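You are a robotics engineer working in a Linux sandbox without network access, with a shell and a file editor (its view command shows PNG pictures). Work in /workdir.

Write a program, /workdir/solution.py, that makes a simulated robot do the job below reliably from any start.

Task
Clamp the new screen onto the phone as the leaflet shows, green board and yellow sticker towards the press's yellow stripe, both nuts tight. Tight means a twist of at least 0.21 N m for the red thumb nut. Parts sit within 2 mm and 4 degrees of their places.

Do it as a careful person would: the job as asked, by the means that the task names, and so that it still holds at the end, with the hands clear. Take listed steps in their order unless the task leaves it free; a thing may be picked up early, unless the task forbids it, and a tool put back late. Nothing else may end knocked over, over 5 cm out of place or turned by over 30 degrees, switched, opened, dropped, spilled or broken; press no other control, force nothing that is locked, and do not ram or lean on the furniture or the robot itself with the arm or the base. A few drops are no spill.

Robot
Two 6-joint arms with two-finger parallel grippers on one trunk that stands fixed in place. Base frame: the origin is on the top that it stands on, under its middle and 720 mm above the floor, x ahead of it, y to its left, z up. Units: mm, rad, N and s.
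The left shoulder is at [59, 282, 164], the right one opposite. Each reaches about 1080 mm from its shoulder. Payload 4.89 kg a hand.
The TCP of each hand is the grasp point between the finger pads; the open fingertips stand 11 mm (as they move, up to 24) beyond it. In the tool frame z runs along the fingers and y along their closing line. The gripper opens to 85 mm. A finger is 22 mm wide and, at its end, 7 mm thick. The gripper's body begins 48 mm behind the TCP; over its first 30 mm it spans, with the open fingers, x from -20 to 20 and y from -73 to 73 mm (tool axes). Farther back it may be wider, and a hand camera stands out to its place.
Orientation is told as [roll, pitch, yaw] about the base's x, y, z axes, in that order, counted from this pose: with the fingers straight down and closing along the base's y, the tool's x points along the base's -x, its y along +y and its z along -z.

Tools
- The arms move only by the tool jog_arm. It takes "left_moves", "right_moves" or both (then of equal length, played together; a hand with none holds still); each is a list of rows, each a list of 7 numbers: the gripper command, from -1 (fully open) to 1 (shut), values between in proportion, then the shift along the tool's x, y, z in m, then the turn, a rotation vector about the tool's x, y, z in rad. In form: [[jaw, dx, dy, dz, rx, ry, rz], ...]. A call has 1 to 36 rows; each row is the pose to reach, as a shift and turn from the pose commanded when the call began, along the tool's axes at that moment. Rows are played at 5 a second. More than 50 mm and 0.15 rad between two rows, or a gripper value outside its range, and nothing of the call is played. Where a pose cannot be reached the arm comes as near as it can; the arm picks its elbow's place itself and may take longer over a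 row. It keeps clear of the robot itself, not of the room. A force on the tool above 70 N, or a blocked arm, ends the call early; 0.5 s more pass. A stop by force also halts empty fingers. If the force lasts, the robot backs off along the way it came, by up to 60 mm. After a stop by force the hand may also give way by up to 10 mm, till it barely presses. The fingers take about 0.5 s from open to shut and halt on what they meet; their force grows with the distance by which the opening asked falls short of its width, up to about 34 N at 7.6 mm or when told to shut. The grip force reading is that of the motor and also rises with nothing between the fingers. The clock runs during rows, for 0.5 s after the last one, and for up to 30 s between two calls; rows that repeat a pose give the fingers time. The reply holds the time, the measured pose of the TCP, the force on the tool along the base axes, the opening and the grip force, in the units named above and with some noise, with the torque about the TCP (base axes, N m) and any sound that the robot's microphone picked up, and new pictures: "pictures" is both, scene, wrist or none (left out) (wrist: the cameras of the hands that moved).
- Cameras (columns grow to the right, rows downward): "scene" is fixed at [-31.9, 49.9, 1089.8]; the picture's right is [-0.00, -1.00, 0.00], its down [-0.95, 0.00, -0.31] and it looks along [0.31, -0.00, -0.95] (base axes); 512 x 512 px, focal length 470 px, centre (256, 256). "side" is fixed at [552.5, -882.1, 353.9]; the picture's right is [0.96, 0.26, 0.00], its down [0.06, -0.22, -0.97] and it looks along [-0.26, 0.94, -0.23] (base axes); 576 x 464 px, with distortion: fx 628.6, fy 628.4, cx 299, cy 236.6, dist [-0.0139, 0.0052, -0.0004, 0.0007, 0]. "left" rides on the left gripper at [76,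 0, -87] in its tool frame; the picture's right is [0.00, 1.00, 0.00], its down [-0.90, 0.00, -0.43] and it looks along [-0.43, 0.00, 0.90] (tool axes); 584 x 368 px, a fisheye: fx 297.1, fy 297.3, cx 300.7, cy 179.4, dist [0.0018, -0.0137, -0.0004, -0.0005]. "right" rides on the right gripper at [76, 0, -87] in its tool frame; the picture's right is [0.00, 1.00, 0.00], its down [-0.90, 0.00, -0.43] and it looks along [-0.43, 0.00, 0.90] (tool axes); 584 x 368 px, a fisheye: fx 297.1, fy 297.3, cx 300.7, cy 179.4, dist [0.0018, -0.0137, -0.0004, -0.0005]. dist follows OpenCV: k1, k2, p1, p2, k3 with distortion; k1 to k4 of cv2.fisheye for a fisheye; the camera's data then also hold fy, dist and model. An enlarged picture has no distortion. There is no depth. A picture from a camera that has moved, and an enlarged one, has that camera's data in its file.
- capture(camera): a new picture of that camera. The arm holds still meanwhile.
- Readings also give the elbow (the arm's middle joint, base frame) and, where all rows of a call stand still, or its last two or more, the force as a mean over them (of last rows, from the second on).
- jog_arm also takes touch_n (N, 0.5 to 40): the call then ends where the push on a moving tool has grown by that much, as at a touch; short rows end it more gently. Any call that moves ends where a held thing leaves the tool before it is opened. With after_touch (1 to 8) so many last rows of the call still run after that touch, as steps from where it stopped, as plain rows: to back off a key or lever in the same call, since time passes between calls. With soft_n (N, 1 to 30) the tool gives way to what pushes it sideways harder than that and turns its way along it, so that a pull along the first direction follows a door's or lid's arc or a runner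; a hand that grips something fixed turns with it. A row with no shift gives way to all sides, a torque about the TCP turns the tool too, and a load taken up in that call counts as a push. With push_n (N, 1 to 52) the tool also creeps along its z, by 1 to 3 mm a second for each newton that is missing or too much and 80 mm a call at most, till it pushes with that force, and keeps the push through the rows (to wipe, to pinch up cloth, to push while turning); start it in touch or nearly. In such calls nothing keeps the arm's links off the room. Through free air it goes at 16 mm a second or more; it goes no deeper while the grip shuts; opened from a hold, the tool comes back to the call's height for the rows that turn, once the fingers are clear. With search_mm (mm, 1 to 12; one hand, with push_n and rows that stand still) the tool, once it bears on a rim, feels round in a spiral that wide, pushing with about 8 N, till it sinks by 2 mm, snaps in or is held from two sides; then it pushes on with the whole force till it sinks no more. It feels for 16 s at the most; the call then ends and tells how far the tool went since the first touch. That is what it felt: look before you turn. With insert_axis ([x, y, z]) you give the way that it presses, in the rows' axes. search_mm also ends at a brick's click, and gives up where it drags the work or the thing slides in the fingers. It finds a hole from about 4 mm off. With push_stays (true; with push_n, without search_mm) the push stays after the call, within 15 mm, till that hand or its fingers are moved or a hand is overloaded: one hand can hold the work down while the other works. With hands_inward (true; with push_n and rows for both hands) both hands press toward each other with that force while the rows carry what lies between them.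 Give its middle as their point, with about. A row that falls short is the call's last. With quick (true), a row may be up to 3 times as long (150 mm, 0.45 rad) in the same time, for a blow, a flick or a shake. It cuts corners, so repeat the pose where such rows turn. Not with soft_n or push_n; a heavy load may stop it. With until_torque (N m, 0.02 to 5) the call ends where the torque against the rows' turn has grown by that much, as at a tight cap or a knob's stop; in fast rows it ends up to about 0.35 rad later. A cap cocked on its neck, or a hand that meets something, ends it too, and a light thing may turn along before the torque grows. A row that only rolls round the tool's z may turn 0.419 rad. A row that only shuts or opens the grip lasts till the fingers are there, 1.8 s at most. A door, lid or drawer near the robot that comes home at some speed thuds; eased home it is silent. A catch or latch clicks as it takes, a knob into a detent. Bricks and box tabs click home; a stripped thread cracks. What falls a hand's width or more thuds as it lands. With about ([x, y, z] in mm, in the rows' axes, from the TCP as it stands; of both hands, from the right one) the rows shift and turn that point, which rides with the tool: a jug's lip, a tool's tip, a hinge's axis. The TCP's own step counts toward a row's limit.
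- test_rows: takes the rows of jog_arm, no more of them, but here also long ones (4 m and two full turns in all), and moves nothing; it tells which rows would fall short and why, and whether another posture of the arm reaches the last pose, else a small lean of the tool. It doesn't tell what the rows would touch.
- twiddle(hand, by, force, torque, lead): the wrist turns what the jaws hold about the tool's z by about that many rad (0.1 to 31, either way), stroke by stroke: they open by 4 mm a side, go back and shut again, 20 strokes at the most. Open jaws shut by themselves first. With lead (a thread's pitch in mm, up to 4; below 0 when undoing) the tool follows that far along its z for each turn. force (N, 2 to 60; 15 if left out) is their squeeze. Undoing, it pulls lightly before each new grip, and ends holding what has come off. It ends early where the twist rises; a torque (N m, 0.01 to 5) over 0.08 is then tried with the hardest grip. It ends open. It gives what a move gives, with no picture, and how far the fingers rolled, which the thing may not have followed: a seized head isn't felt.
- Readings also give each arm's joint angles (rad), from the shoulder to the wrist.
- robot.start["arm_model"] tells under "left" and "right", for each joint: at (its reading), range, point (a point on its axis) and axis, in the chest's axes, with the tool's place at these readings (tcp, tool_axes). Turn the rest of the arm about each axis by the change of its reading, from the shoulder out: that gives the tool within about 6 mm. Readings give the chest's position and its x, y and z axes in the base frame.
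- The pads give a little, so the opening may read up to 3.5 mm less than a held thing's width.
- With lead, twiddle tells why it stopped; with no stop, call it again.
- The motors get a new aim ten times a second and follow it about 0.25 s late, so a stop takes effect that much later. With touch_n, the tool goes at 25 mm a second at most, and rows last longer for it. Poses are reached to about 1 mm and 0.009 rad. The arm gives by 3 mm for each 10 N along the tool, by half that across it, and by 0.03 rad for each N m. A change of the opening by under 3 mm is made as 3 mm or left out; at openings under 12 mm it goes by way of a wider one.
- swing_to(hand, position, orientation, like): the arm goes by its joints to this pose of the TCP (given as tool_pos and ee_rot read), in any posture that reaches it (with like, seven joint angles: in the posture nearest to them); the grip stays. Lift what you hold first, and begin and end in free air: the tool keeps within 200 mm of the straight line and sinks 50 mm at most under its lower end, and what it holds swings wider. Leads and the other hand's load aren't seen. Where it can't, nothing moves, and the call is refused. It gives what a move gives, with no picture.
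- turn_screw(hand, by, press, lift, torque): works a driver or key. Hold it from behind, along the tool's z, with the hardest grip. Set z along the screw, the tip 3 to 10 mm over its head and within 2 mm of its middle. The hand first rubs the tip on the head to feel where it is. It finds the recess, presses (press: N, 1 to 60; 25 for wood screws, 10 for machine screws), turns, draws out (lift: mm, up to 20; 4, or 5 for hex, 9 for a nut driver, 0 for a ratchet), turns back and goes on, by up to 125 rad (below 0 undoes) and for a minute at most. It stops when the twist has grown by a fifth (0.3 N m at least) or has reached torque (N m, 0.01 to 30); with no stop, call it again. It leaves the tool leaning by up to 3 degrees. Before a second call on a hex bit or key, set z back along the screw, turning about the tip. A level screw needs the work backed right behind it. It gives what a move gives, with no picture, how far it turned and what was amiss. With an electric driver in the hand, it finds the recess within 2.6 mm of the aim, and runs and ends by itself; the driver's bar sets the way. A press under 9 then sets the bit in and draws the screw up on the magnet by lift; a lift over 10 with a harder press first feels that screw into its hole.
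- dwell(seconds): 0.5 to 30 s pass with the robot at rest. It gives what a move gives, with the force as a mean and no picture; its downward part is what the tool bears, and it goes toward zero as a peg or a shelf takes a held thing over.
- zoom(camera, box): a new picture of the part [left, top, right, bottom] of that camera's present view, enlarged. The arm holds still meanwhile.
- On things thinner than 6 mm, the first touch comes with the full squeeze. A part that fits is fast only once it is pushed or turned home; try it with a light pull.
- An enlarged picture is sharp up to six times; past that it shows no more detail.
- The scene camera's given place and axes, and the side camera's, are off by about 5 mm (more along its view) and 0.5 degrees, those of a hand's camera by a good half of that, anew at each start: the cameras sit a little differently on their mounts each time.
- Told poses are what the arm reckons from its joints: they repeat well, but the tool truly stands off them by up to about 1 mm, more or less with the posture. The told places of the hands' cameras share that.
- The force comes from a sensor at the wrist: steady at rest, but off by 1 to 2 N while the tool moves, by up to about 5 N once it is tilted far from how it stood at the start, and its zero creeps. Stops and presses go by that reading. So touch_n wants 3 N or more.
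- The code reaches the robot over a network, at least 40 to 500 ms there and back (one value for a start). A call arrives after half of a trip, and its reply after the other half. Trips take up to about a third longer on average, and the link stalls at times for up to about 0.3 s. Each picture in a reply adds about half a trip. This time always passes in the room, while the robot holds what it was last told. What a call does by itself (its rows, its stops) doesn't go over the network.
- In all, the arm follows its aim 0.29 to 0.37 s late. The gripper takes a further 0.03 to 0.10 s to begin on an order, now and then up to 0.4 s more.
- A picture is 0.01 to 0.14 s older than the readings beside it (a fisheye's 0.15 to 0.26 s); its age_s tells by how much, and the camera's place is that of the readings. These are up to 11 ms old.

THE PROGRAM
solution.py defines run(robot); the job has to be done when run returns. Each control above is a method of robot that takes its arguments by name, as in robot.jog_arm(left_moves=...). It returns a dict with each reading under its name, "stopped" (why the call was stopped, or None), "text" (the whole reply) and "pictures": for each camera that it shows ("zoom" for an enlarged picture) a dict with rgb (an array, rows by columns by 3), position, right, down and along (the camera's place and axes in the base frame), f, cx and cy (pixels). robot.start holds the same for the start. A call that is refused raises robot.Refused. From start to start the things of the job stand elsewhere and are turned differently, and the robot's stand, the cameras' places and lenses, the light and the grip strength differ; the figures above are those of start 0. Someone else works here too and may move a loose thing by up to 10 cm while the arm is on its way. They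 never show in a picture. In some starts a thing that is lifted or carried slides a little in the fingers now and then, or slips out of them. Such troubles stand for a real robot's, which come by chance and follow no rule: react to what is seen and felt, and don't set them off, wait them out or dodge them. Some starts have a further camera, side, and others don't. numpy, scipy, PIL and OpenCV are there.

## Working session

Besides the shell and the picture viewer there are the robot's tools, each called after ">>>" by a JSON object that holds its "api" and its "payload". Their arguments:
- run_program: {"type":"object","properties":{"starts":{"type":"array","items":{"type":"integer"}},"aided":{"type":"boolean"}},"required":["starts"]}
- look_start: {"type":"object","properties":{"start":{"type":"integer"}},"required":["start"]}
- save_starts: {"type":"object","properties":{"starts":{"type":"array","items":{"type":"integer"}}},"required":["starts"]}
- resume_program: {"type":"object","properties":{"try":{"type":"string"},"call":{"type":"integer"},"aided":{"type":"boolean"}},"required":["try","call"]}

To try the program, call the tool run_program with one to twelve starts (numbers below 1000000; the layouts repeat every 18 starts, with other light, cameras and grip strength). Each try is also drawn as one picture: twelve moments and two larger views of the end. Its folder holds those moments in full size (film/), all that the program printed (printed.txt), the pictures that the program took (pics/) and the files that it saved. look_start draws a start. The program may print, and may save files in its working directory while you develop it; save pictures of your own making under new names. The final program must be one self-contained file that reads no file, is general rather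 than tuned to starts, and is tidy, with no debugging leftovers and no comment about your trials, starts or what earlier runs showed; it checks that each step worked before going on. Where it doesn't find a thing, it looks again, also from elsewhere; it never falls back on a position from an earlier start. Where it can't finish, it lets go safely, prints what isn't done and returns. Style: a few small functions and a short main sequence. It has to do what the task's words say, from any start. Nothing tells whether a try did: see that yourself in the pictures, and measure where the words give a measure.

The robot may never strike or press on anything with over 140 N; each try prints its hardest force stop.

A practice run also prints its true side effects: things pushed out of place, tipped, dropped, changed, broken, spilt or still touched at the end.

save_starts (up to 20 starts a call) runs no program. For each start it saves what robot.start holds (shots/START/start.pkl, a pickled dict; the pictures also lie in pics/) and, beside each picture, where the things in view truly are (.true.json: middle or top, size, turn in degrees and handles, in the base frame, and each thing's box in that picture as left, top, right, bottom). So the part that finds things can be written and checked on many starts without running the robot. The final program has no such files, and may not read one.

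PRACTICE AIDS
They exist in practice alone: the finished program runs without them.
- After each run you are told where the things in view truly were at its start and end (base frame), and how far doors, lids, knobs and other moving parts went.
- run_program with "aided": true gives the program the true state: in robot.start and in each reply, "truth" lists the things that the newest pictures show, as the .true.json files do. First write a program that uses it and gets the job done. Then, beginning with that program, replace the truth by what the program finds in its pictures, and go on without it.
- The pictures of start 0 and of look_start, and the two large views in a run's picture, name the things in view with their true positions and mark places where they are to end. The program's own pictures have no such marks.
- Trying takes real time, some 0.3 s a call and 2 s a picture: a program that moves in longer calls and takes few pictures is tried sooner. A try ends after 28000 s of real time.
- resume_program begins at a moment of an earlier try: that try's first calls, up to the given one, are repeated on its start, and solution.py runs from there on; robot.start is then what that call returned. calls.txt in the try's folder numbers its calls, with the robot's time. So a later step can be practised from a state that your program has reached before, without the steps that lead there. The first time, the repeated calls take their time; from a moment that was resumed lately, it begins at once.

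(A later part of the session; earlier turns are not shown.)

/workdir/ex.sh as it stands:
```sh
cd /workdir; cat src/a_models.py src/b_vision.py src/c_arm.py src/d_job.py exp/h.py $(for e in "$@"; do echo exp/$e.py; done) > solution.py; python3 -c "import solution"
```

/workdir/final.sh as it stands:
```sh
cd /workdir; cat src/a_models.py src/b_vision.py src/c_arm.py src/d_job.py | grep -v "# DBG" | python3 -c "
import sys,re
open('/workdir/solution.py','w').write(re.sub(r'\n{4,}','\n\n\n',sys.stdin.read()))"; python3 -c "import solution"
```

```bash
cd /workdir; cp -r src src_old90; bash final.sh; cp solution.py clean_90.py; awk 'length>120{print FILENAME": "FNR": "length}' solution.py; bash ex.sh
```

```text
(no output)
```

>>> {"api": "run_program", "payload": {"starts": [118,119,120,121,122,123,124,125,126,127,128,129]}}

```text
start 118: the program ran to its end; ended at 1143 s after 525 calls; force stops 0; side effects: none; picture: runs/090_start118/film.png
truly, at the start (base frame, mm): red press pad middle [215.0, 226.0, 3.0], turned 103.0 degrees; white phone body middle [387.0, 266.0, 4.0], turned 115.0 degrees; new phone screen middle [402.0, 114.0, 10.0], turned -86.0 degrees; blue press pad middle [277.0, -215.0, 3.0], turned 171.0 degrees; gold pressure bar middle [325.0, 10.0, 5.0], turned -90.0 degrees; white collar middle [417.0, -5.0, 5.0], turned -89.0 degrees; white collar middle [381.0, -117.0, 5.0], turned -101.0 degrees; red thumb nut middle [120.0, -197.0, 8.0], turned -167.0 degrees; red thumb nut middle [407.0, -276.0, 8.0], turned 80.0 degrees; screen press leaflet middle [565.0, 93.0, 133.0], turned -91.0 degrees; black thumb nut middle [373.0, -330.0, 8.0], turned -90.0 degrees; small white monitor middle [455.0, -435.0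, 43.0], turned -90.0 degrees; black thumb nut middle [315.0, -330.0, 8.0], turned -90.0 degrees; monitor rest middle [455.0, -435.0, 9.0], turned -90.0 degrees; short orange spacer middle [380.0, -407.0, 10.0], turned -90.0 degrees
truly, at the end (base frame, mm): red press pad middle [221.0, 9.0, 19.0], turned 90.0 degrees; white phone body middle [221.0, 10.0, 26.0], turned -90.0 degrees; new phone screen middle [221.0, 10.0, 30.0], turned -90.0 degrees; blue press pad middle [221.0, 10.0, 35.0], turned -90.0 degrees; gold pressure bar middle [220.0, 10.0, 43.0], turned -90.0 degrees; white collar middle [221.0, -76.0, 52.0], turned 165.0 degrees; white collar middle [221.0, 96.0, 52.0], turned -70.0 degrees; red thumb nut middle [221.0, 96.0, 64.0], turned -37.0 degrees; red thumb nut middle [221.0, -76.0, 64.0], turned -46.0 degrees
Done: the screen is clamped, and the nuts bore 0.42 and 0.37 N m.

start 119: the program ran to its end; ended at 1177 s after 570 calls; force stops 0; side effects: none; picture: runs/090_start119/film.png
truly, at the start (base frame, mm): red press pad middle [58.0, 215.0, 3.0], turned -20.0 degrees; white phone body middle [449.0, 332.0, 4.0], turned 0.0 degrees; new phone screen middle [468.0, 101.0, 10.0], turned -85.0 degrees; blue press pad middle [329.0, -191.0, 3.0], turned -7.0 degrees; gold pressure bar middle [381.0, 44.0, 5.0], turned -94.0 degrees; white collar middle [165.0, -52.0, 5.0], turned 156.0 degrees; white collar middle [197.0, -178.0, 5.0], turned -31.0 degrees; red thumb nut middle [169.0, 116.0, 8.0], turned -83.0 degrees; red thumb nut middle [361.0, -106.0, 8.0], turned -4.0 degrees; screen press leaflet middle [628.0, 73.0, 133.0], turned -88.0 degrees; black thumb nut middle [423.0, -280.0, 8.0],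 turned -90.0 degrees; small white monitor middle [505.0, -385.0, 43.0], turned -90.0 degrees; black thumb nut middle [365.0, -280.0, 8.0], turned -90.0 degrees; short orange spacer middle [430.0, -357.0, 10.0], turned -90.0 degrees; monitor rest middle [505.0, -385.0, 9.0], turned -90.0 degrees; long black spacer middle [430.0, -425.0, 28.0], turned -90.0 degrees
truly, at the end (base frame, mm): red press pad middle [266.0, 62.0, 19.0], turned -91.0 degrees; white phone body middle [266.0, 61.0, 26.0], turned -91.0 degrees; new phone screen middle [266.0, 62.0, 30.0], turned -91.0 degrees; blue press pad middle [266.0, 62.0, 35.0], turned 89.0 degrees; gold pressure bar middle [265.0, 62.0, 43.0], turned -91.0 degrees; white collar middle [264.0, -24.0, 52.0], turned 28.0 degrees; white collar middle [268.0, 148.0, 52.0], turned 86.0 degrees; red thumb nut middle [264.0, -24.0, 64.0], turned -176.0 degrees; red thumb nut middle [268.0, 148.0, 64.0], turned -7.0 degrees
Mishap: the phone body is not in the fingers.
Mishap: the left arm stopped in row 6 (left hand): the held thing left the tool; the commanded pose is now the measured one.
Done: the screen is clamped, and the nuts bore 0.55 and 0.61 N m.

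start 120: the program ran to its end; ended at 1093 s after 538 calls; force stops 0; side effects: none; picture: runs/090_start120/film.png
truly, at the start (base frame, mm): red press pad middle [393.0, 331.0, 3.0], turned -90.0 degrees; white phone body middle [220.0, 395.0, 4.0], turned 129.0 degrees; new phone screen middle [468.0, 70.0, 10.0], turned -89.0 degrees; blue press pad middle [127.0, -105.0, 3.0], turned 164.0 degrees; gold pressure bar middle [378.0, 21.0, 5.0], turned -84.0 degrees; white collar middle [365.0, 195.0, 5.0], turned 28.0 degrees; white collar middle [337.0, -150.0, 5.0], turned 18.0 degrees; red thumb nut middle [175.0, 116.0, 8.0], turned -1.0 degrees; red thumb nut middle [466.0, -171.0, 8.0], turned 89.0 degrees; screen press leaflet middle [623.0, -21.0, 133.0], turned -92.0 degrees; small white monitor middle [505.0, -385.0, 43.0], turned -90.0 degrees; black thumb nut middle [423.0, -280.0, 8.0], turned -90.0 degrees; monitor rest middle [505.0, -385.0, 9.0], turned -90.0 degrees; short orange spacer middle [430.0, -357.0, 10.0], turned -90.0 degrees; black thumb nut middle [365.0, -280.0, 8.0], turned -90.0 degrees; long black spacer middle [430.0, -425.0, 28.0], turned -90.0 degrees
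truly, at the end (base frame, mm): red press pad middle [271.0, 60.0, 19.0], turned -90.0 degrees; white phone body middle [271.0, 60.0, 26.0], turned -90.0 degrees; new phone screen middle [271.0, 60.0, 30.0], turned -90.0 degrees; blue press pad middle [271.0, 60.0, 35.0], turned 89.0 degrees; gold pressure bar middle [270.0, 60.0, 43.0], turned -91.0 degrees; white collar middle [270.0, -26.0, 52.0], turned -48.0 degrees; white collar middle [271.0, 146.0, 52.0], turned -132.0 degrees; red thumb nut middle [270.0, -26.0, 64.0], turned -99.0 degrees; red thumb nut middle [271.0, 146.0, 64.0], turned 114.0 degrees
Done: the screen is clamped, and the nuts bore 0.38 and 0.37 N m.

start 121: the program ran to its end; ended at 1714 s after 727 calls; force stops 1, the hardest at 70 N; side effects: none; picture: runs/090_start121/film.png
truly, at the start (base frame, mm): red press pad middle [153.0, 288.0, 3.0], turned 43.0 degrees; white phone body middle [331.0, 277.0, 4.0], turned 158.0 degrees; new phone screen middle [462.0, 60.0, 10.0], turned -90.0 degrees; blue press pad middle [148.0, -138.0, 3.0], turned 149.0 degrees; gold pressure bar middle [373.0, 10.0, 5.0], turned -97.0 degrees; white collar middle [544.0, -181.0, 5.0], turned -20.0 degrees; white collar middle [121.0, 66.0, 5.0], turned -35.0 degrees; red thumb nut middle [301.0, -142.0, 8.0], turned 93.0 degrees; red thumb nut middle [342.0, -210.0, 8.0], turned -129.0 degrees; screen press leaflet middle [617.0, 68.0, 133.0], turned -94.0 degrees; black thumb nut middle [423.0, -280.0, 8.0], turned -90.0 degrees; small white monitor middle [505.0, -385.0, 43.0], turned -90.0 degrees; black thumb nut middle [365.0, -280.0, 8.0], turned -90.0 degrees; short orange spacer middle [430.0, -357.0, 10.0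], turned -90.0 degrees; monitor rest middle [505.0, -385.0, 9.0], turned -90.0 degrees; screen press middle [272.0, 60.0, 37.0], turned -90.0 degrees
truly, at the end (base frame, mm): red press pad middle [271.0, 60.0, 19.0], turned 90.0 degrees; white phone body middle [271.0, 60.0, 26.0], turned -90.0 degrees; new phone screen middle [271.0, 60.0, 30.0], turned -91.0 degrees; blue press pad middle [271.0, 60.0, 35.0], turned 89.0 degrees; gold pressure bar middle [270.0, 61.0, 43.0], turned -91.0 degrees; white collar middle [270.0, -26.0, 52.0], turned -170.0 degrees; white collar middle [271.0, 146.0, 52.0], turned 129.0 degrees; red thumb nut middle [271.0, 146.0, 64.0], turned -111.0 degrees; red thumb nut middle [270.0, -26.0, 64.0], turned -56.0 degrees
Mishap: the red pad needs a better grip.
Mishap: the screen is not in the fingers.
Mishap: the fingers met something beside the collar.
Mishap: the fingers met something beside the collar.
Done: the screen is clamped, and the nuts bore 0.49 and 0.41 N m.

start 122: the simulator could not run this start; take another

start 123: the program ran to its end; ended at 1965 s after 513 calls; force stops 0; side effects: none; picture: runs/090_start123/film.png
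truly, at the start (base frame, mm): red press pad middle [210.0, 303.0, 3.0], turned -73.0 degrees; white phone body middle [381.0, 252.0, 4.0], turned -22.0 degrees; new phone screen middle [419.0, -8.0, 10.0], turned -96.0 degrees; blue press pad middle [147.0, -187.0, 3.0], turned 90.0 degrees; gold pressure bar middle [325.0, 61.0, 5.0], turned -91.0 degrees; white collar middle [136.0, 71.0, 5.0], turned -17.0 degrees; white collar middle [403.0, -213.0, 5.0], turned 106.0 degrees; red thumb nut middle [405.0, 100.0, 8.0], turned 127.0 degrees; red thumb nut middle [327.0, -115.0, 8.0], turned 65.0 degrees; screen press leaflet middle [574.0, 10.0, 133.0], turned -90.0 degrees; black thumb nut middle [373.0, -330.0, 8.0], turned -90.0 degrees; small white monitor middle [455.0, -435.0, 43.0], turned -90.0 degrees; black thumb nut middle [315.0, -330.0, 8.0], turned -90.0 degrees; monitor rest middle [455.0, -435.0, 9.0], turned -90.0 degrees; short orange spacer middle [380.0, -407.0, 10.0], turned -90.0 degrees; gold board clamp middle [255.0, -330.0, 4.0], turned -90.0 degrees
truly, at the end (base frame, mm): red press pad middle [223.0, 10.0, 19.0], turned -90.0 degrees; white phone body middle [222.0, 10.0, 26.0], turned -90.0 degrees; new phone screen middle [454.0, 100.0, 2.0], turned -97.0 degrees; blue press pad middle [147.0, -187.0, 3.0], turned 90.0 degrees; gold pressure bar middle [381.0, 57.0, 5.0], turned -105.0 degrees; white collar middle [136.0, 71.0, 5.0], turned -17.0 degrees; white collar middle [403.0, -213.0, 5.0], turned 106.0 degrees; red thumb nut middle [408.0, 179.0, 8.0], turned 157.0 degrees; red thumb nut middle [327.0, -115.0, 8.0], turned 65.0 degrees
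Mishap: the left arm stopped in row 4 (left hand): the held thing left the tool; the commanded pose is now the measured one.
Mishap: the fingers met something beside the screen.
Mishap: the fingers met something beside the screen.
Mishap: the fingers missed the screen.
Mishap: the fingers missed the screen.
Mishap: the fingers missed the screen.
Mishap: the fingers met something beside the screen.
Mishap: the fingers missed the screen.
Mishap: the fingers missed the screen.
Mishap: the fingers met something beside the screen.
Mishap: the fingers met something beside the screen.
Mishap: the fingers met something beside the screen.
Mishap: the fingers met something beside the screen.
Mishap: the fingers met something beside the screen.
Mishap: the fingers met something beside the screen.
Stopped: the screen could not be fitted. Not done: fit the screen, fit the blue pad, fit the pressure bar, fit the collar, fit the collar, fit the thumb nut, fit the thumb nut, tighten the nuts.

start 124: the program ran to its end; ended at 1223 s after 604 calls; force stops 0; side effects: none; picture: runs/090_start124/film.png
truly, at the start (base frame, mm): red press pad middle [195.0, 366.0, 3.0], turned -21.0 degrees; white phone body middle [476.0, 389.0, 4.0], turned 89.0 degrees; new phone screen middle [477.0, 107.0, 10.0], turned -91.0 degrees; blue press pad middle [148.0, -52.0, 3.0], turned -103.0 degrees; gold pressure bar middle [384.0, 70.0, 5.0], turned 89.0 degrees; white collar middle [390.0, -70.0, 5.0], turned -86.0 degrees; white collar middle [347.0, -98.0, 5.0], turned 61.0 degrees; red thumb nut middle [119.0, 148.0, 8.0], turned -147.0 degrees; red thumb nut middle [281.0, -141.0, 8.0], turned 108.0 degrees; screen press leaflet middle [620.0, 142.0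, 133.0], turned -90.0 degrees; small white monitor middle [505.0, -335.0, 43.0], turned -90.0 degrees; black thumb nut middle [423.0, -230.0, 8.0], turned -90.0 degrees; monitor rest middle [505.0, -335.0, 9.0], turned -90.0 degrees; short orange spacer middle [430.0, -307.0, 10.0], turned -90.0 degrees; black thumb nut middle [365.0, -230.0, 8.0], turned -90.0 degrees; screen press middle [272.0, 110.0, 37.0], turned -90.0 degrees
truly, at the end (base frame, mm): red press pad middle [271.0, 109.0, 19.0], turned 90.0 degrees; white phone body middle [272.0, 110.0, 26.0], turned -90.0 degrees; new phone screen middle [271.0, 110.0, 30.0], turned -90.0 degrees; blue press pad middle [271.0, 110.0, 35.0], turned -90.0 degrees; gold pressure bar middle [271.0, 110.0, 43.0], turned 90.0 degrees; white collar middle [272.0, 24.0, 52.0], turned 105.0 degrees; white collar middle [271.0, 195.0, 52.0], turned 114.0 degrees; red thumb nut middle [271.0, 24.0, 64.0], turned -118.0 degrees; red thumb nut middle [271.0, 196.0, 64.0], turned -95.0 degrees
Mishap: the red pad needs a better grip.
Mishap: the left arm stopped in row 12 (left hand): the held thing left the tool; the commanded pose is now the measured one.
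Done: the screen is clamped, and the nuts bore 0.65 and 0.49 N m.

start 125: the program ran to its end; ended at 1049 s after 519 calls; force stops 0; side effects: none; picture: runs/090_start125/film.png
truly, at the start (base frame, mm): red press pad middle [81.0, 165.0, 3.0], turned 88.0 degrees; white phone body middle [320.0, 259.0, 4.0], turned -171.0 degrees; new phone screen middle [454.0, 82.0, 10.0], turned -88.0 degrees; blue press pad middle [218.0, -153.0, 3.0], turned 0.0 degrees; gold pressure bar middle [373.0, -37.0, 5.0], turned -95.0 degrees; white collar middle [176.0, -234.0, 5.0], turned 42.0 degrees; white collar middle [124.0, 43.0, 5.0], turned -21.0 degrees; red thumb nut middle [467.0, -206.0, 8.0], turned -51.0 degrees; red thumb nut middle [369.0, -200.0, 8.0], turned 36.0 degrees; screen press leaflet middle [623.0, -11.0, 133.0], turned -91.0 degrees; black thumb nut middle [423.0, -280.0, 8.0], turned -90.0 degrees; small white monitor middle [505.0, -385.0, 43.0], turned -90.0 degrees; black thumb nut middle [365.0, -280.0, 8.0], turned -90.0 degrees; short orange spacer middle [430.0, -357.0, 10.0], turned -90.0 degrees; monitor rest middle [505.0, -385.0, 9.0], turned -90.0 degrees; long black spacer middle [430.0, -425.0, 28.0], turned -90.0 degrees
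truly, at the end (base frame, mm): red press pad middle [271.0, 60.0, 19.0], turned 90.0 degrees; white phone body middle [271.0, 60.0, 26.0], turned -90.0 degrees; new phone screen middle [271.0, 60.0, 30.0], turned -90.0 degrees; blue press pad middle [271.0, 60.0, 35.0], turned 90.0 degrees; gold pressure bar middle [270.0, 60.0, 43.0], turned -90.0 degrees; white collar middle [271.0, 146.0, 52.0], turned -154.0 degrees; white collar middle [270.0, -26.0, 52.0], turned -171.0 degrees; red thumb nut middle [270.0, -27.0, 64.0], turned 159.0 degrees; red thumb nut middle [271.0, 145.0, 64.0], turned 114.0 degrees
Done: the screen is clamped, and the nuts bore 0.50 and 0.40 N m.

start 126: the program ran to its end; ended at 980 s after 503 calls; force stops 0; side effects: none; picture: runs/090_start126/film.png
truly, at the start (base frame, mm): red press pad middle [136.0, 119.0, 3.0], turned 15.0 degrees; white phone body middle [415.0, 293.0, 4.0], turned -160.0 degrees; new phone screen middle [474.0, 66.0, 10.0], turned -89.0 degrees; blue press pad middle [303.0, -157.0, 3.0], turned -74.0 degrees; gold pressure bar middle [382.0, 63.0, 5.0], turned -84.0 degrees; white collar middle [388.0, -180.0, 5.0], turned 31.0 degrees; white collar middle [173.0, -42.0, 5.0], turned 117.0 degrees; red thumb nut middle [521.0, -155.0, 8.0], turned 83.0 degrees; red thumb nut middle [386.0, -127.0, 8.0], turned -69.0 degrees; black thumb nut middle [423.0, -280.0, 8.0], turned -90.0 degrees; screen press leaflet middle [627.0, 135.0, 133.0], turned -91.0 degrees; small white monitor middle [505.0, -385.0, 43.0], turned -90.0 degrees; black thumb nut middle [365.0, -280.0, 8.0], turned -90.0 degrees; short orange spacer middle [430.0, -357.0, 10.0], turned -90.0 degrees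; monitor rest middle [505.0, -385.0, 9.0], turned -90.0 degrees; gold board clamp middle [305.0, -280.0, 4.0], turned -90.0 degrees
truly, at the end (base frame, mm): red press pad middle [270.0, 60.0, 19.0], turned 90.0 degrees; white phone body middle [270.0, 59.0, 26.0], turned -90.0 degrees; new phone screen middle [270.0, 59.0, 30.0], turned -90.0 degrees; blue press pad middle [270.0, 59.0, 35.0], turned -90.0 degrees; gold pressure bar middle [270.0, 60.0, 43.0], turned -91.0 degrees; white collar middle [270.0, 146.0, 52.0], turned 74.0 degrees; white collar middle [270.0, -27.0, 52.0], turned -66.0 degrees; red thumb nut middle [270.0, -27.0, 64.0], turned -81.0 degrees; red thumb nut middle [270.0, 145.0, 64.0], turned 51.0 degrees
Done: the screen is clamped, and the nuts bore 0.50 and 0.47 N m.

start 127: the program ran to its end; ended at 1035 s after 504 calls; force stops 0; side effects: none; picture: runs/090_start127/film.png
truly, at the start (base frame, mm): red press pad middle [92.0, 172.0, 3.0], turned 124.0 degrees; white phone body middle [307.0, 189.0, 4.0], turned -171.0 degrees; new phone screen middle [418.0, 16.0, 10.0], turned -93.0 degrees; blue press pad middle [98.0, -126.0, 3.0], turned -66.0 degrees; gold pressure bar middle [327.0, 9.0, 5.0], turned -93.0 degrees; white collar middle [340.0, -131.0, 5.0], turned 58.0 degrees; white collar middle [403.0, -218.0, 5.0], turned -81.0 degrees; red thumb nut middle [185.0, -174.0, 8.0], turned -113.0 degrees; red thumb nut middle [285.0, -177.0, 8.0], turned -58.0 degrees; screen press leaflet middle [574.0, 10.0, 133.0], turned -90.0 degrees; small white monitor middle [455.0, -435.0, 43.0], turned -90.0 degrees; monitor rest middle [455.0, -435.0, 9.0], turned -90.0 degrees; screen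 rest middle [418.0, 16.0, 4.0], turned -93.0 degrees; short orange spacer middle [380.0, -407.0, 10.0], turned -90.0 degrees; long black spacer middle [380.0, -475.0, 28.0], turned -90.0 degrees; black thumb nut middle [373.0, -330.0, 8.0], turned -90.0 degrees
truly, at the end (base frame, mm): red press pad middle [221.0, 10.0, 19.0], turned 90.0 degrees; white phone body middle [221.0, 10.0, 26.0], turned -90.0 degrees; new phone screen middle [221.0, 10.0, 30.0], turned -90.0 degrees; blue press pad middle [221.0, 10.0, 35.0], turned -90.0 degrees; gold pressure bar middle [221.0, 11.0, 43.0], turned -90.0 degrees; white collar middle [221.0, -75.0, 52.0], turned -93.0 degrees; white collar middle [221.0, 96.0, 52.0], turned -36.0 degrees; red thumb nut middle [221.0, -76.0, 64.0], turned -167.0 degrees; red thumb nut middle [221.0, 96.0, 64.0], turned 110.0 degrees
Done: the screen is clamped, and the nuts bore 0.42 and 0.44 N m.

start 128: the program ran to its end; ended at 1120 s after 521 calls; force stops 0; side effects: none; picture: runs/090_start128/film.png
truly, at the start (base frame, mm): red press pad middle [42.0, 244.0, 3.0], turned 162.0 degrees; white phone body middle [326.0, 254.0, 4.0], turned -165.0 degrees; new phone screen middle [420.0, -31.0, 10.0], turned -99.0 degrees; blue press pad middle [97.0, -158.0, 3.0], turned 73.0 degrees; gold pressure bar middle [323.0, 35.0, 5.0], turned -95.0 degrees; white collar middle [354.0, -225.0, 5.0], turned 172.0 degrees; white collar middle [109.0, 74.0, 5.0], turned 108.0 degrees; red thumb nut middle [321.0, -159.0, 8.0], turned -93.0 degrees; red thumb nut middle [417.0, -247.0, 8.0], turned -122.0 degrees; screen press leaflet middle [582.0, -81.0, 133.0], turned -89.0 degrees; screen rest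 middle [420.0, -31.0, 4.0], turned -99.0 degrees; black thumb nut middle [373.0, -330.0, 8.0], turned -90.0 degrees; small white monitor middle [455.0, -435.0, 43.0], turned -90.0 degrees; black thumb nut middle [315.0, -330.0, 8.0], turned -90.0 degrees; monitor rest middle [455.0, -435.0, 9.0], turned -90.0 degrees; short orange spacer middle [380.0, -407.0, 10.0], turned -90.0 degrees
truly, at the end (base frame, mm): red press pad middle [221.0, 10.0, 19.0], turned 89.0 degrees; white phone body middle [222.0, 9.0, 26.0], turned -91.0 degrees; new phone screen middle [221.0, 9.0, 30.0], turned -91.0 degrees; blue press pad middle [222.0, 9.0, 35.0], turned 89.0 degrees; gold pressure bar middle [222.0, 9.0, 43.0], turned -91.0 degrees; white collar middle [222.0, 95.0, 52.0], turned -114.0 degrees; white collar middle [220.0, -77.0, 52.0], turned 76.0 degrees; red thumb nut middle [222.0, 96.0, 64.0], turned -66.0 degrees; red thumb nut middle [220.0, -76.0, 64.0], turned 87.0 degrees
Done: the screen is clamped, and the nuts bore 0.41 and 0.47 N m.

start 129: the program ran to its end; ended at 945 s after 497 calls; force stops 0; side effects: none; picture: runs/090_start129/film.png
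truly, at the start (base frame, mm): red press pad middle [274.0, 212.0, 3.0], turned 95.0 degrees; white phone body middle [435.0, 291.0, 4.0], turned 143.0 degrees; new phone screen middle [466.0, -11.0, 10.0], turned -93.0 degrees; blue press pad middle [283.0, -194.0, 3.0], turned -83.0 degrees; gold pressure bar middle [368.0, -21.0, 5.0], turned -93.0 degrees; white collar middle [492.0, -148.0, 5.0], turned -131.0 degrees; white collar middle [410.0, -265.0, 5.0], turned 163.0 degrees; red thumb nut middle [412.0, -194.0, 8.0], turned -14.0 degrees; red thumb nut middle [35.0, -89.0, 8.0], turned 58.0 degrees; small white monitor middle [505.0, -435.0, 43.0], turned -90.0 degrees; monitor rest middle [505.0, -435.0, 9.0], turned -90.0 degrees; screen press leaflet middle [623.0, 48.0, 133.0], turned -89.0 degrees; black thumb nut middle [423.0, -330.0, 8.0], turned -90.0 degrees; short orange spacer middle [430.0, -407.0, 10.0], turned -90.0 degrees; long black spacer middle [430.0, -475.0, 28.0], turned -90.0 degrees; black thumb nut middle [365.0, -330.0, 8.0], turned -90.0 degrees
truly, at the end (base frame, mm): red press pad middle [270.0, 10.0, 19.0], turned 90.0 degrees; white phone body middle [270.0, 10.0, 26.0], turned -90.0 degrees; new phone screen middle [270.0, 10.0, 30.0], turned -90.0 degrees; blue press pad middle [270.0, 10.0, 35.0], turned -90.0 degrees; gold pressure bar middle [270.0, 10.0, 43.0], turned -90.0 degrees; white collar middle [270.0, -75.0, 52.0], turned 109.0 degrees; white collar middle [270.0, 96.0, 52.0], turned -154.0 degrees; red thumb nut middle [270.0, -76.0, 64.0], turned 31.0 degrees; red thumb nut middle [270.0, 96.0, 64.0], turned -27.0 degrees
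Done: the screen is clamped, and the nuts bore 0.55 and 0.48 N m.
```

```bash
cd /workdir; awk '/===== screen/{f=1} f' runs/090_start123/log.txt | grep -v "KEY\|TROUBLE\|in hand\|saved\|  press\|sighting" | sed "s/hover \(left\|right\) \[('\([^']*\)', \([0-9.]*\)).*/hover \2 \3/; s/Mishap: the fingers/M/" | cut -c1-92 | head -100
```

```text
===== screen 322.4
  plan left 19 0
  hover [418.11 -8.17 6.96 | -0.07 0.30 84.11] 0.81
  low [418.38 -8.01 7.62 | 0.12 0.18 84.15] 0.86
  grip [-0.68 -0.40 -19.18 | -0.16 0.06 -179.94] 58.1 25.6 [ 0.6 -0.1  0.4]
  STOP 127 jog_arm stopped in row 4 (left hand): the held thing left the tool; the commanded
Mishap: the left arm stopped in row 4 (left hand): the held thing left the tool; the command
  plan left 57 -30
  hover [381.98 -11.71 3.16 | -8.74 0.02 81.70] 0.69
  plan left 54 -30
  hover [381.77 -11.54 3.55 | -8.57 -0.15 81.49] 0.79
  low [382.20 -11.50 4.56 | -9.15 -0.17 81.63] 0.85
  hook [-0.04 0.04 -0.16 | -0.29 0.40 0.06] [0.1 0.1 0.4]
  room 70.0 80.0
  pulled [-0.43 69.32 -0.26 | -0.29 0.40 0.06] [-0.1 -0.2 -0.2]
M met something beside the screen.
  plan left 41 30
  hover [401.46 44.48 5.72 | -14.48 0.48 84.67] 0.77
  plan left 53 30
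  hover [401.92 44.62 5.48 | -14.32 0.29 84.72] 0.78
  low [402.09 44.40 6.12 | -14.13 0.37 84.70] 0.94
  hook [0.31 -0.54 4.78 | -0.23 -0.23 -0.08] [ 0.4  0.3 -0.4]
  room 50.0 50.0
  pulled [0.26 49.77 4.88 | -0.23 -0.23 -0.08] [ 0.4  0.  -0.2]
M met something beside the screen.
  plan left 50 0
  hover [400.17 82.08 4.28 | -0.03 4.49 86.70] 0.79
  low [400.32 82.15 4.63 | 0.19 4.69 86.74] 0.75
  STOP 209 jog_arm stopped in row 3 (left hand): the held thing left the tool; the commanded
  grip [-1.24 -1.10 -25.66 | -0.09 -0.12 179.84] 48.5 0.4 [1.  0.8 1.6]
M missed the screen.
  plan left 56 15
  hover [399.53 83.27 13.22 | -0.02 -1.08 91.53] 0.6
  low [399.30 83.25 11.14 | -0.35 0.35 91.70] 0.56
  grip [15.13 0.21 -19.80 | -0.07 0.23 179.82] 49.2 0.5 [-0.4  0.2  3.3]
M missed the screen.
  plan left 61 -15
  hover [399.91 81.32 6.76 | 1.76 1.72 91.13] 0.74
  low [400.66 81.66 6.21 | 1.75 2.69 91.26] 0.68
  STOP 249 jog_arm stopped in row 3 (left hand): the held thing left the tool; the commanded
  grip [-16.11 -1.01 -24.08 | 0.36 -0.40 -179.70] 49.2 0.1 [-1.   0.2  2.4]
M missed the screen.
  plan left 58 15
  hover [409.79 80.52 4.29 | -0.36 5.10 89.74] 0.81
  low [409.87 80.37 4.80 | 0.16 4.69 89.75] 0.79
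  hook [0.07 -0.29 6.20 | -0.29 0.23 0.13] [-0.1  0.4 -0.2]
  room 50.0 50.0
  pulled [0.16 49.41 6.20 | -0.29 0.23 0.13] [-0.1 -0.3 -0.3]
M met something beside the screen.
  plan left 73 0
  hover [411.08 103.36 10.06 | -1.87 6.50 87.58] 0.65
  low [410.30 104.45 7.78 | -1.64 5.90 87.07] 0.58
  grip [1.09 -0.40 -22.24 | -0.46 -0.01 0.27] 51.4 3.9 [-3.4 -0.4 11. ]
M missed the screen.
  plan left 61 -15
  hover [424.78 104.87 4.50 | 1.42 0.69 82.28] 0.69
  low [424.97 104.88 4.25 | 1.48 0.78 82.24] 0.61
  grip [-15.89 -0.47 -23.86 | -0.47 -0.02 -179.84] 51.4 4.3 [-3.1 -0.1 13.1]
M missed the screen.
  plan left 81 -30
  hover [440.14 102.82 7.88 | -0.21 6.22 78.60] 0.62
  low [440.49 102.69 7.49 | -0.00 5.99 78.81] 0.51
  plan left 83 -30
  hover [439.62 103.01 5.94 | 6.32 -0.03 78.17] 0.58
  plan left 105 0
  hover [440.75 103.36 9.33 | 0.14 2.15 78.64] 0.63
  low [440.29 103.07 6.46 | 0.49 2.90 78.49] 0.56
  hook [0.74 0.34 4.74 | 0.11 -0.23 0.11] [-0.3 -0.1  0.2]
  room 50.0 50.0
  pulled [0.51 50.10 3.74 | 0.00 -0.23 0.11] [-0.2 -1.1 -0.1]
M met something beside the screen.
  plan left 84 -15
  hover [440.02 102.62 7.62 | 1.42 3.64 78.54] 0.6
  low [440.48 102.92 6.52 | 1.70 3.47 78.70] 0.57
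  hook [0.63 -0.51 4.58 | 0.00 0.11 0.01] [-0.2  0.2  0.4]
  room 50.0 50.0
  pulled [0.62 49.56 4.28 | -0.11 0.11 0.01] [-0.4 -0.3 -0.1]
M met something beside the screen.
  plan left 89 0
  hover [440.29 100.95 7.66 | -1.83 5.14 78.42] 0.6
  low [439.67 101.26 6.09 | -1.23 4.64 77.96] 0.67
  hook [0.23 -0.36 5.01 | 0.00 0.11 -0.16] [ 0.1 -0.7 -0.3]
  room 50.0 50.0
  pulled [-0.23 49.75 4.61 | 0.00 0.11 -0.16] [-0.4 -0.5 -0.5]
M met something beside the screen.
  plan left 93 0
  hover [454.49 99.94 -0.86 | -0.11 -0.61 82.70] 0.75
  low [454.26 100.29 -0.65 | 0.05 -0.44 82.66] 0.77
  hook [-0.15 -0.25 7.50 | 0.11 -0.23 0.23] [-0.2  0.1 -0.3]
  hook [0.39 0.09 7.40 | 0.11 -0.06 -0.29] [-0.2 -0.2 -0.1]
  pulled [0.39 0.09 7.40 | 0.11 -0.06 -0.29] [-0.2 -0.2 -0.1]
M met something beside the screen.
  plan left 104 0
  hover [454.50 100.24 -0.84 | -0.38 -0.63 82.63] 0.79
  low [454.27 100.06 -0.52 | 0.01 -0.53 82.65] 0.81
  hook [0.69 0.29 7.70 | 0.11 -0.23 -0.04] [-0.2 -0.5 -0.1]
  hook [0.02 -0.13 7.40 | -0.11 0.23 -0.04] [-0.2 -0.4  0. ]
  pulled [0.02 -0.13 7.40 | -0.11 0.23 -0.04] [-0.2 -0.4  0. ]
M met something beside the screen.
  plan left 119 -30
```

View /workdir/runs/090_start123/film.png

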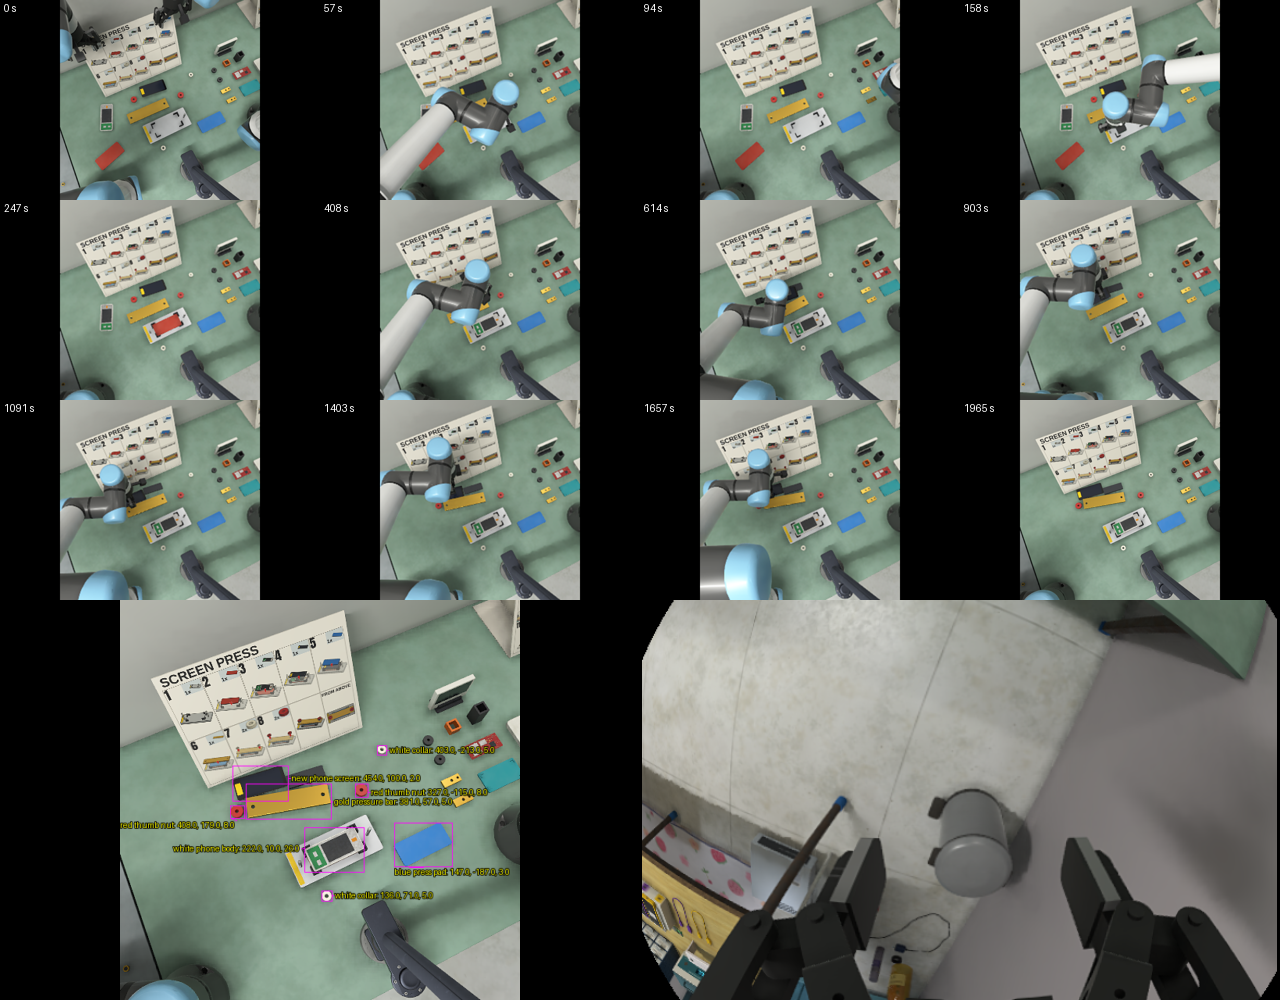

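```bash
cd /workdir; grep -B7 -A5 "STOP.*\(70\|force\)" runs/090_start121/log.txt | grep -v "KEY\|TROUBLE" | sed "s/hover \(left\|right\) \[('\([^']*\)', \([0-9.]*\)).*/hover \2 \3/" | cut -c1-150
```

```text
  sighting [548.00 -392.00 0.00 | 0.00 0.00 0.00] 0.51
  plan right 2 0
  hover right []
  sighting [542.00 -182.00 0.00 | 0.00 0.00 0.00] 0.48
  plan right 18 0
  hover [544.27 -181.31 -2.21 | 0.09 0.25 0.58] 0.64
  posture 0 0.9 [543.26 -180.92 -0.20 | 0.05 0.16 -1.64]
  STOP 439 jog_arm stopped in row 3 (right hand): the force on the tool passed its limit at 70 N (the readings are from after the stop); the commanded
  low [543.72 -181.01 -1.00 | 0.25 0.27 -1.55] 0.95
Mishap: the fingers met something beside the collar.
```

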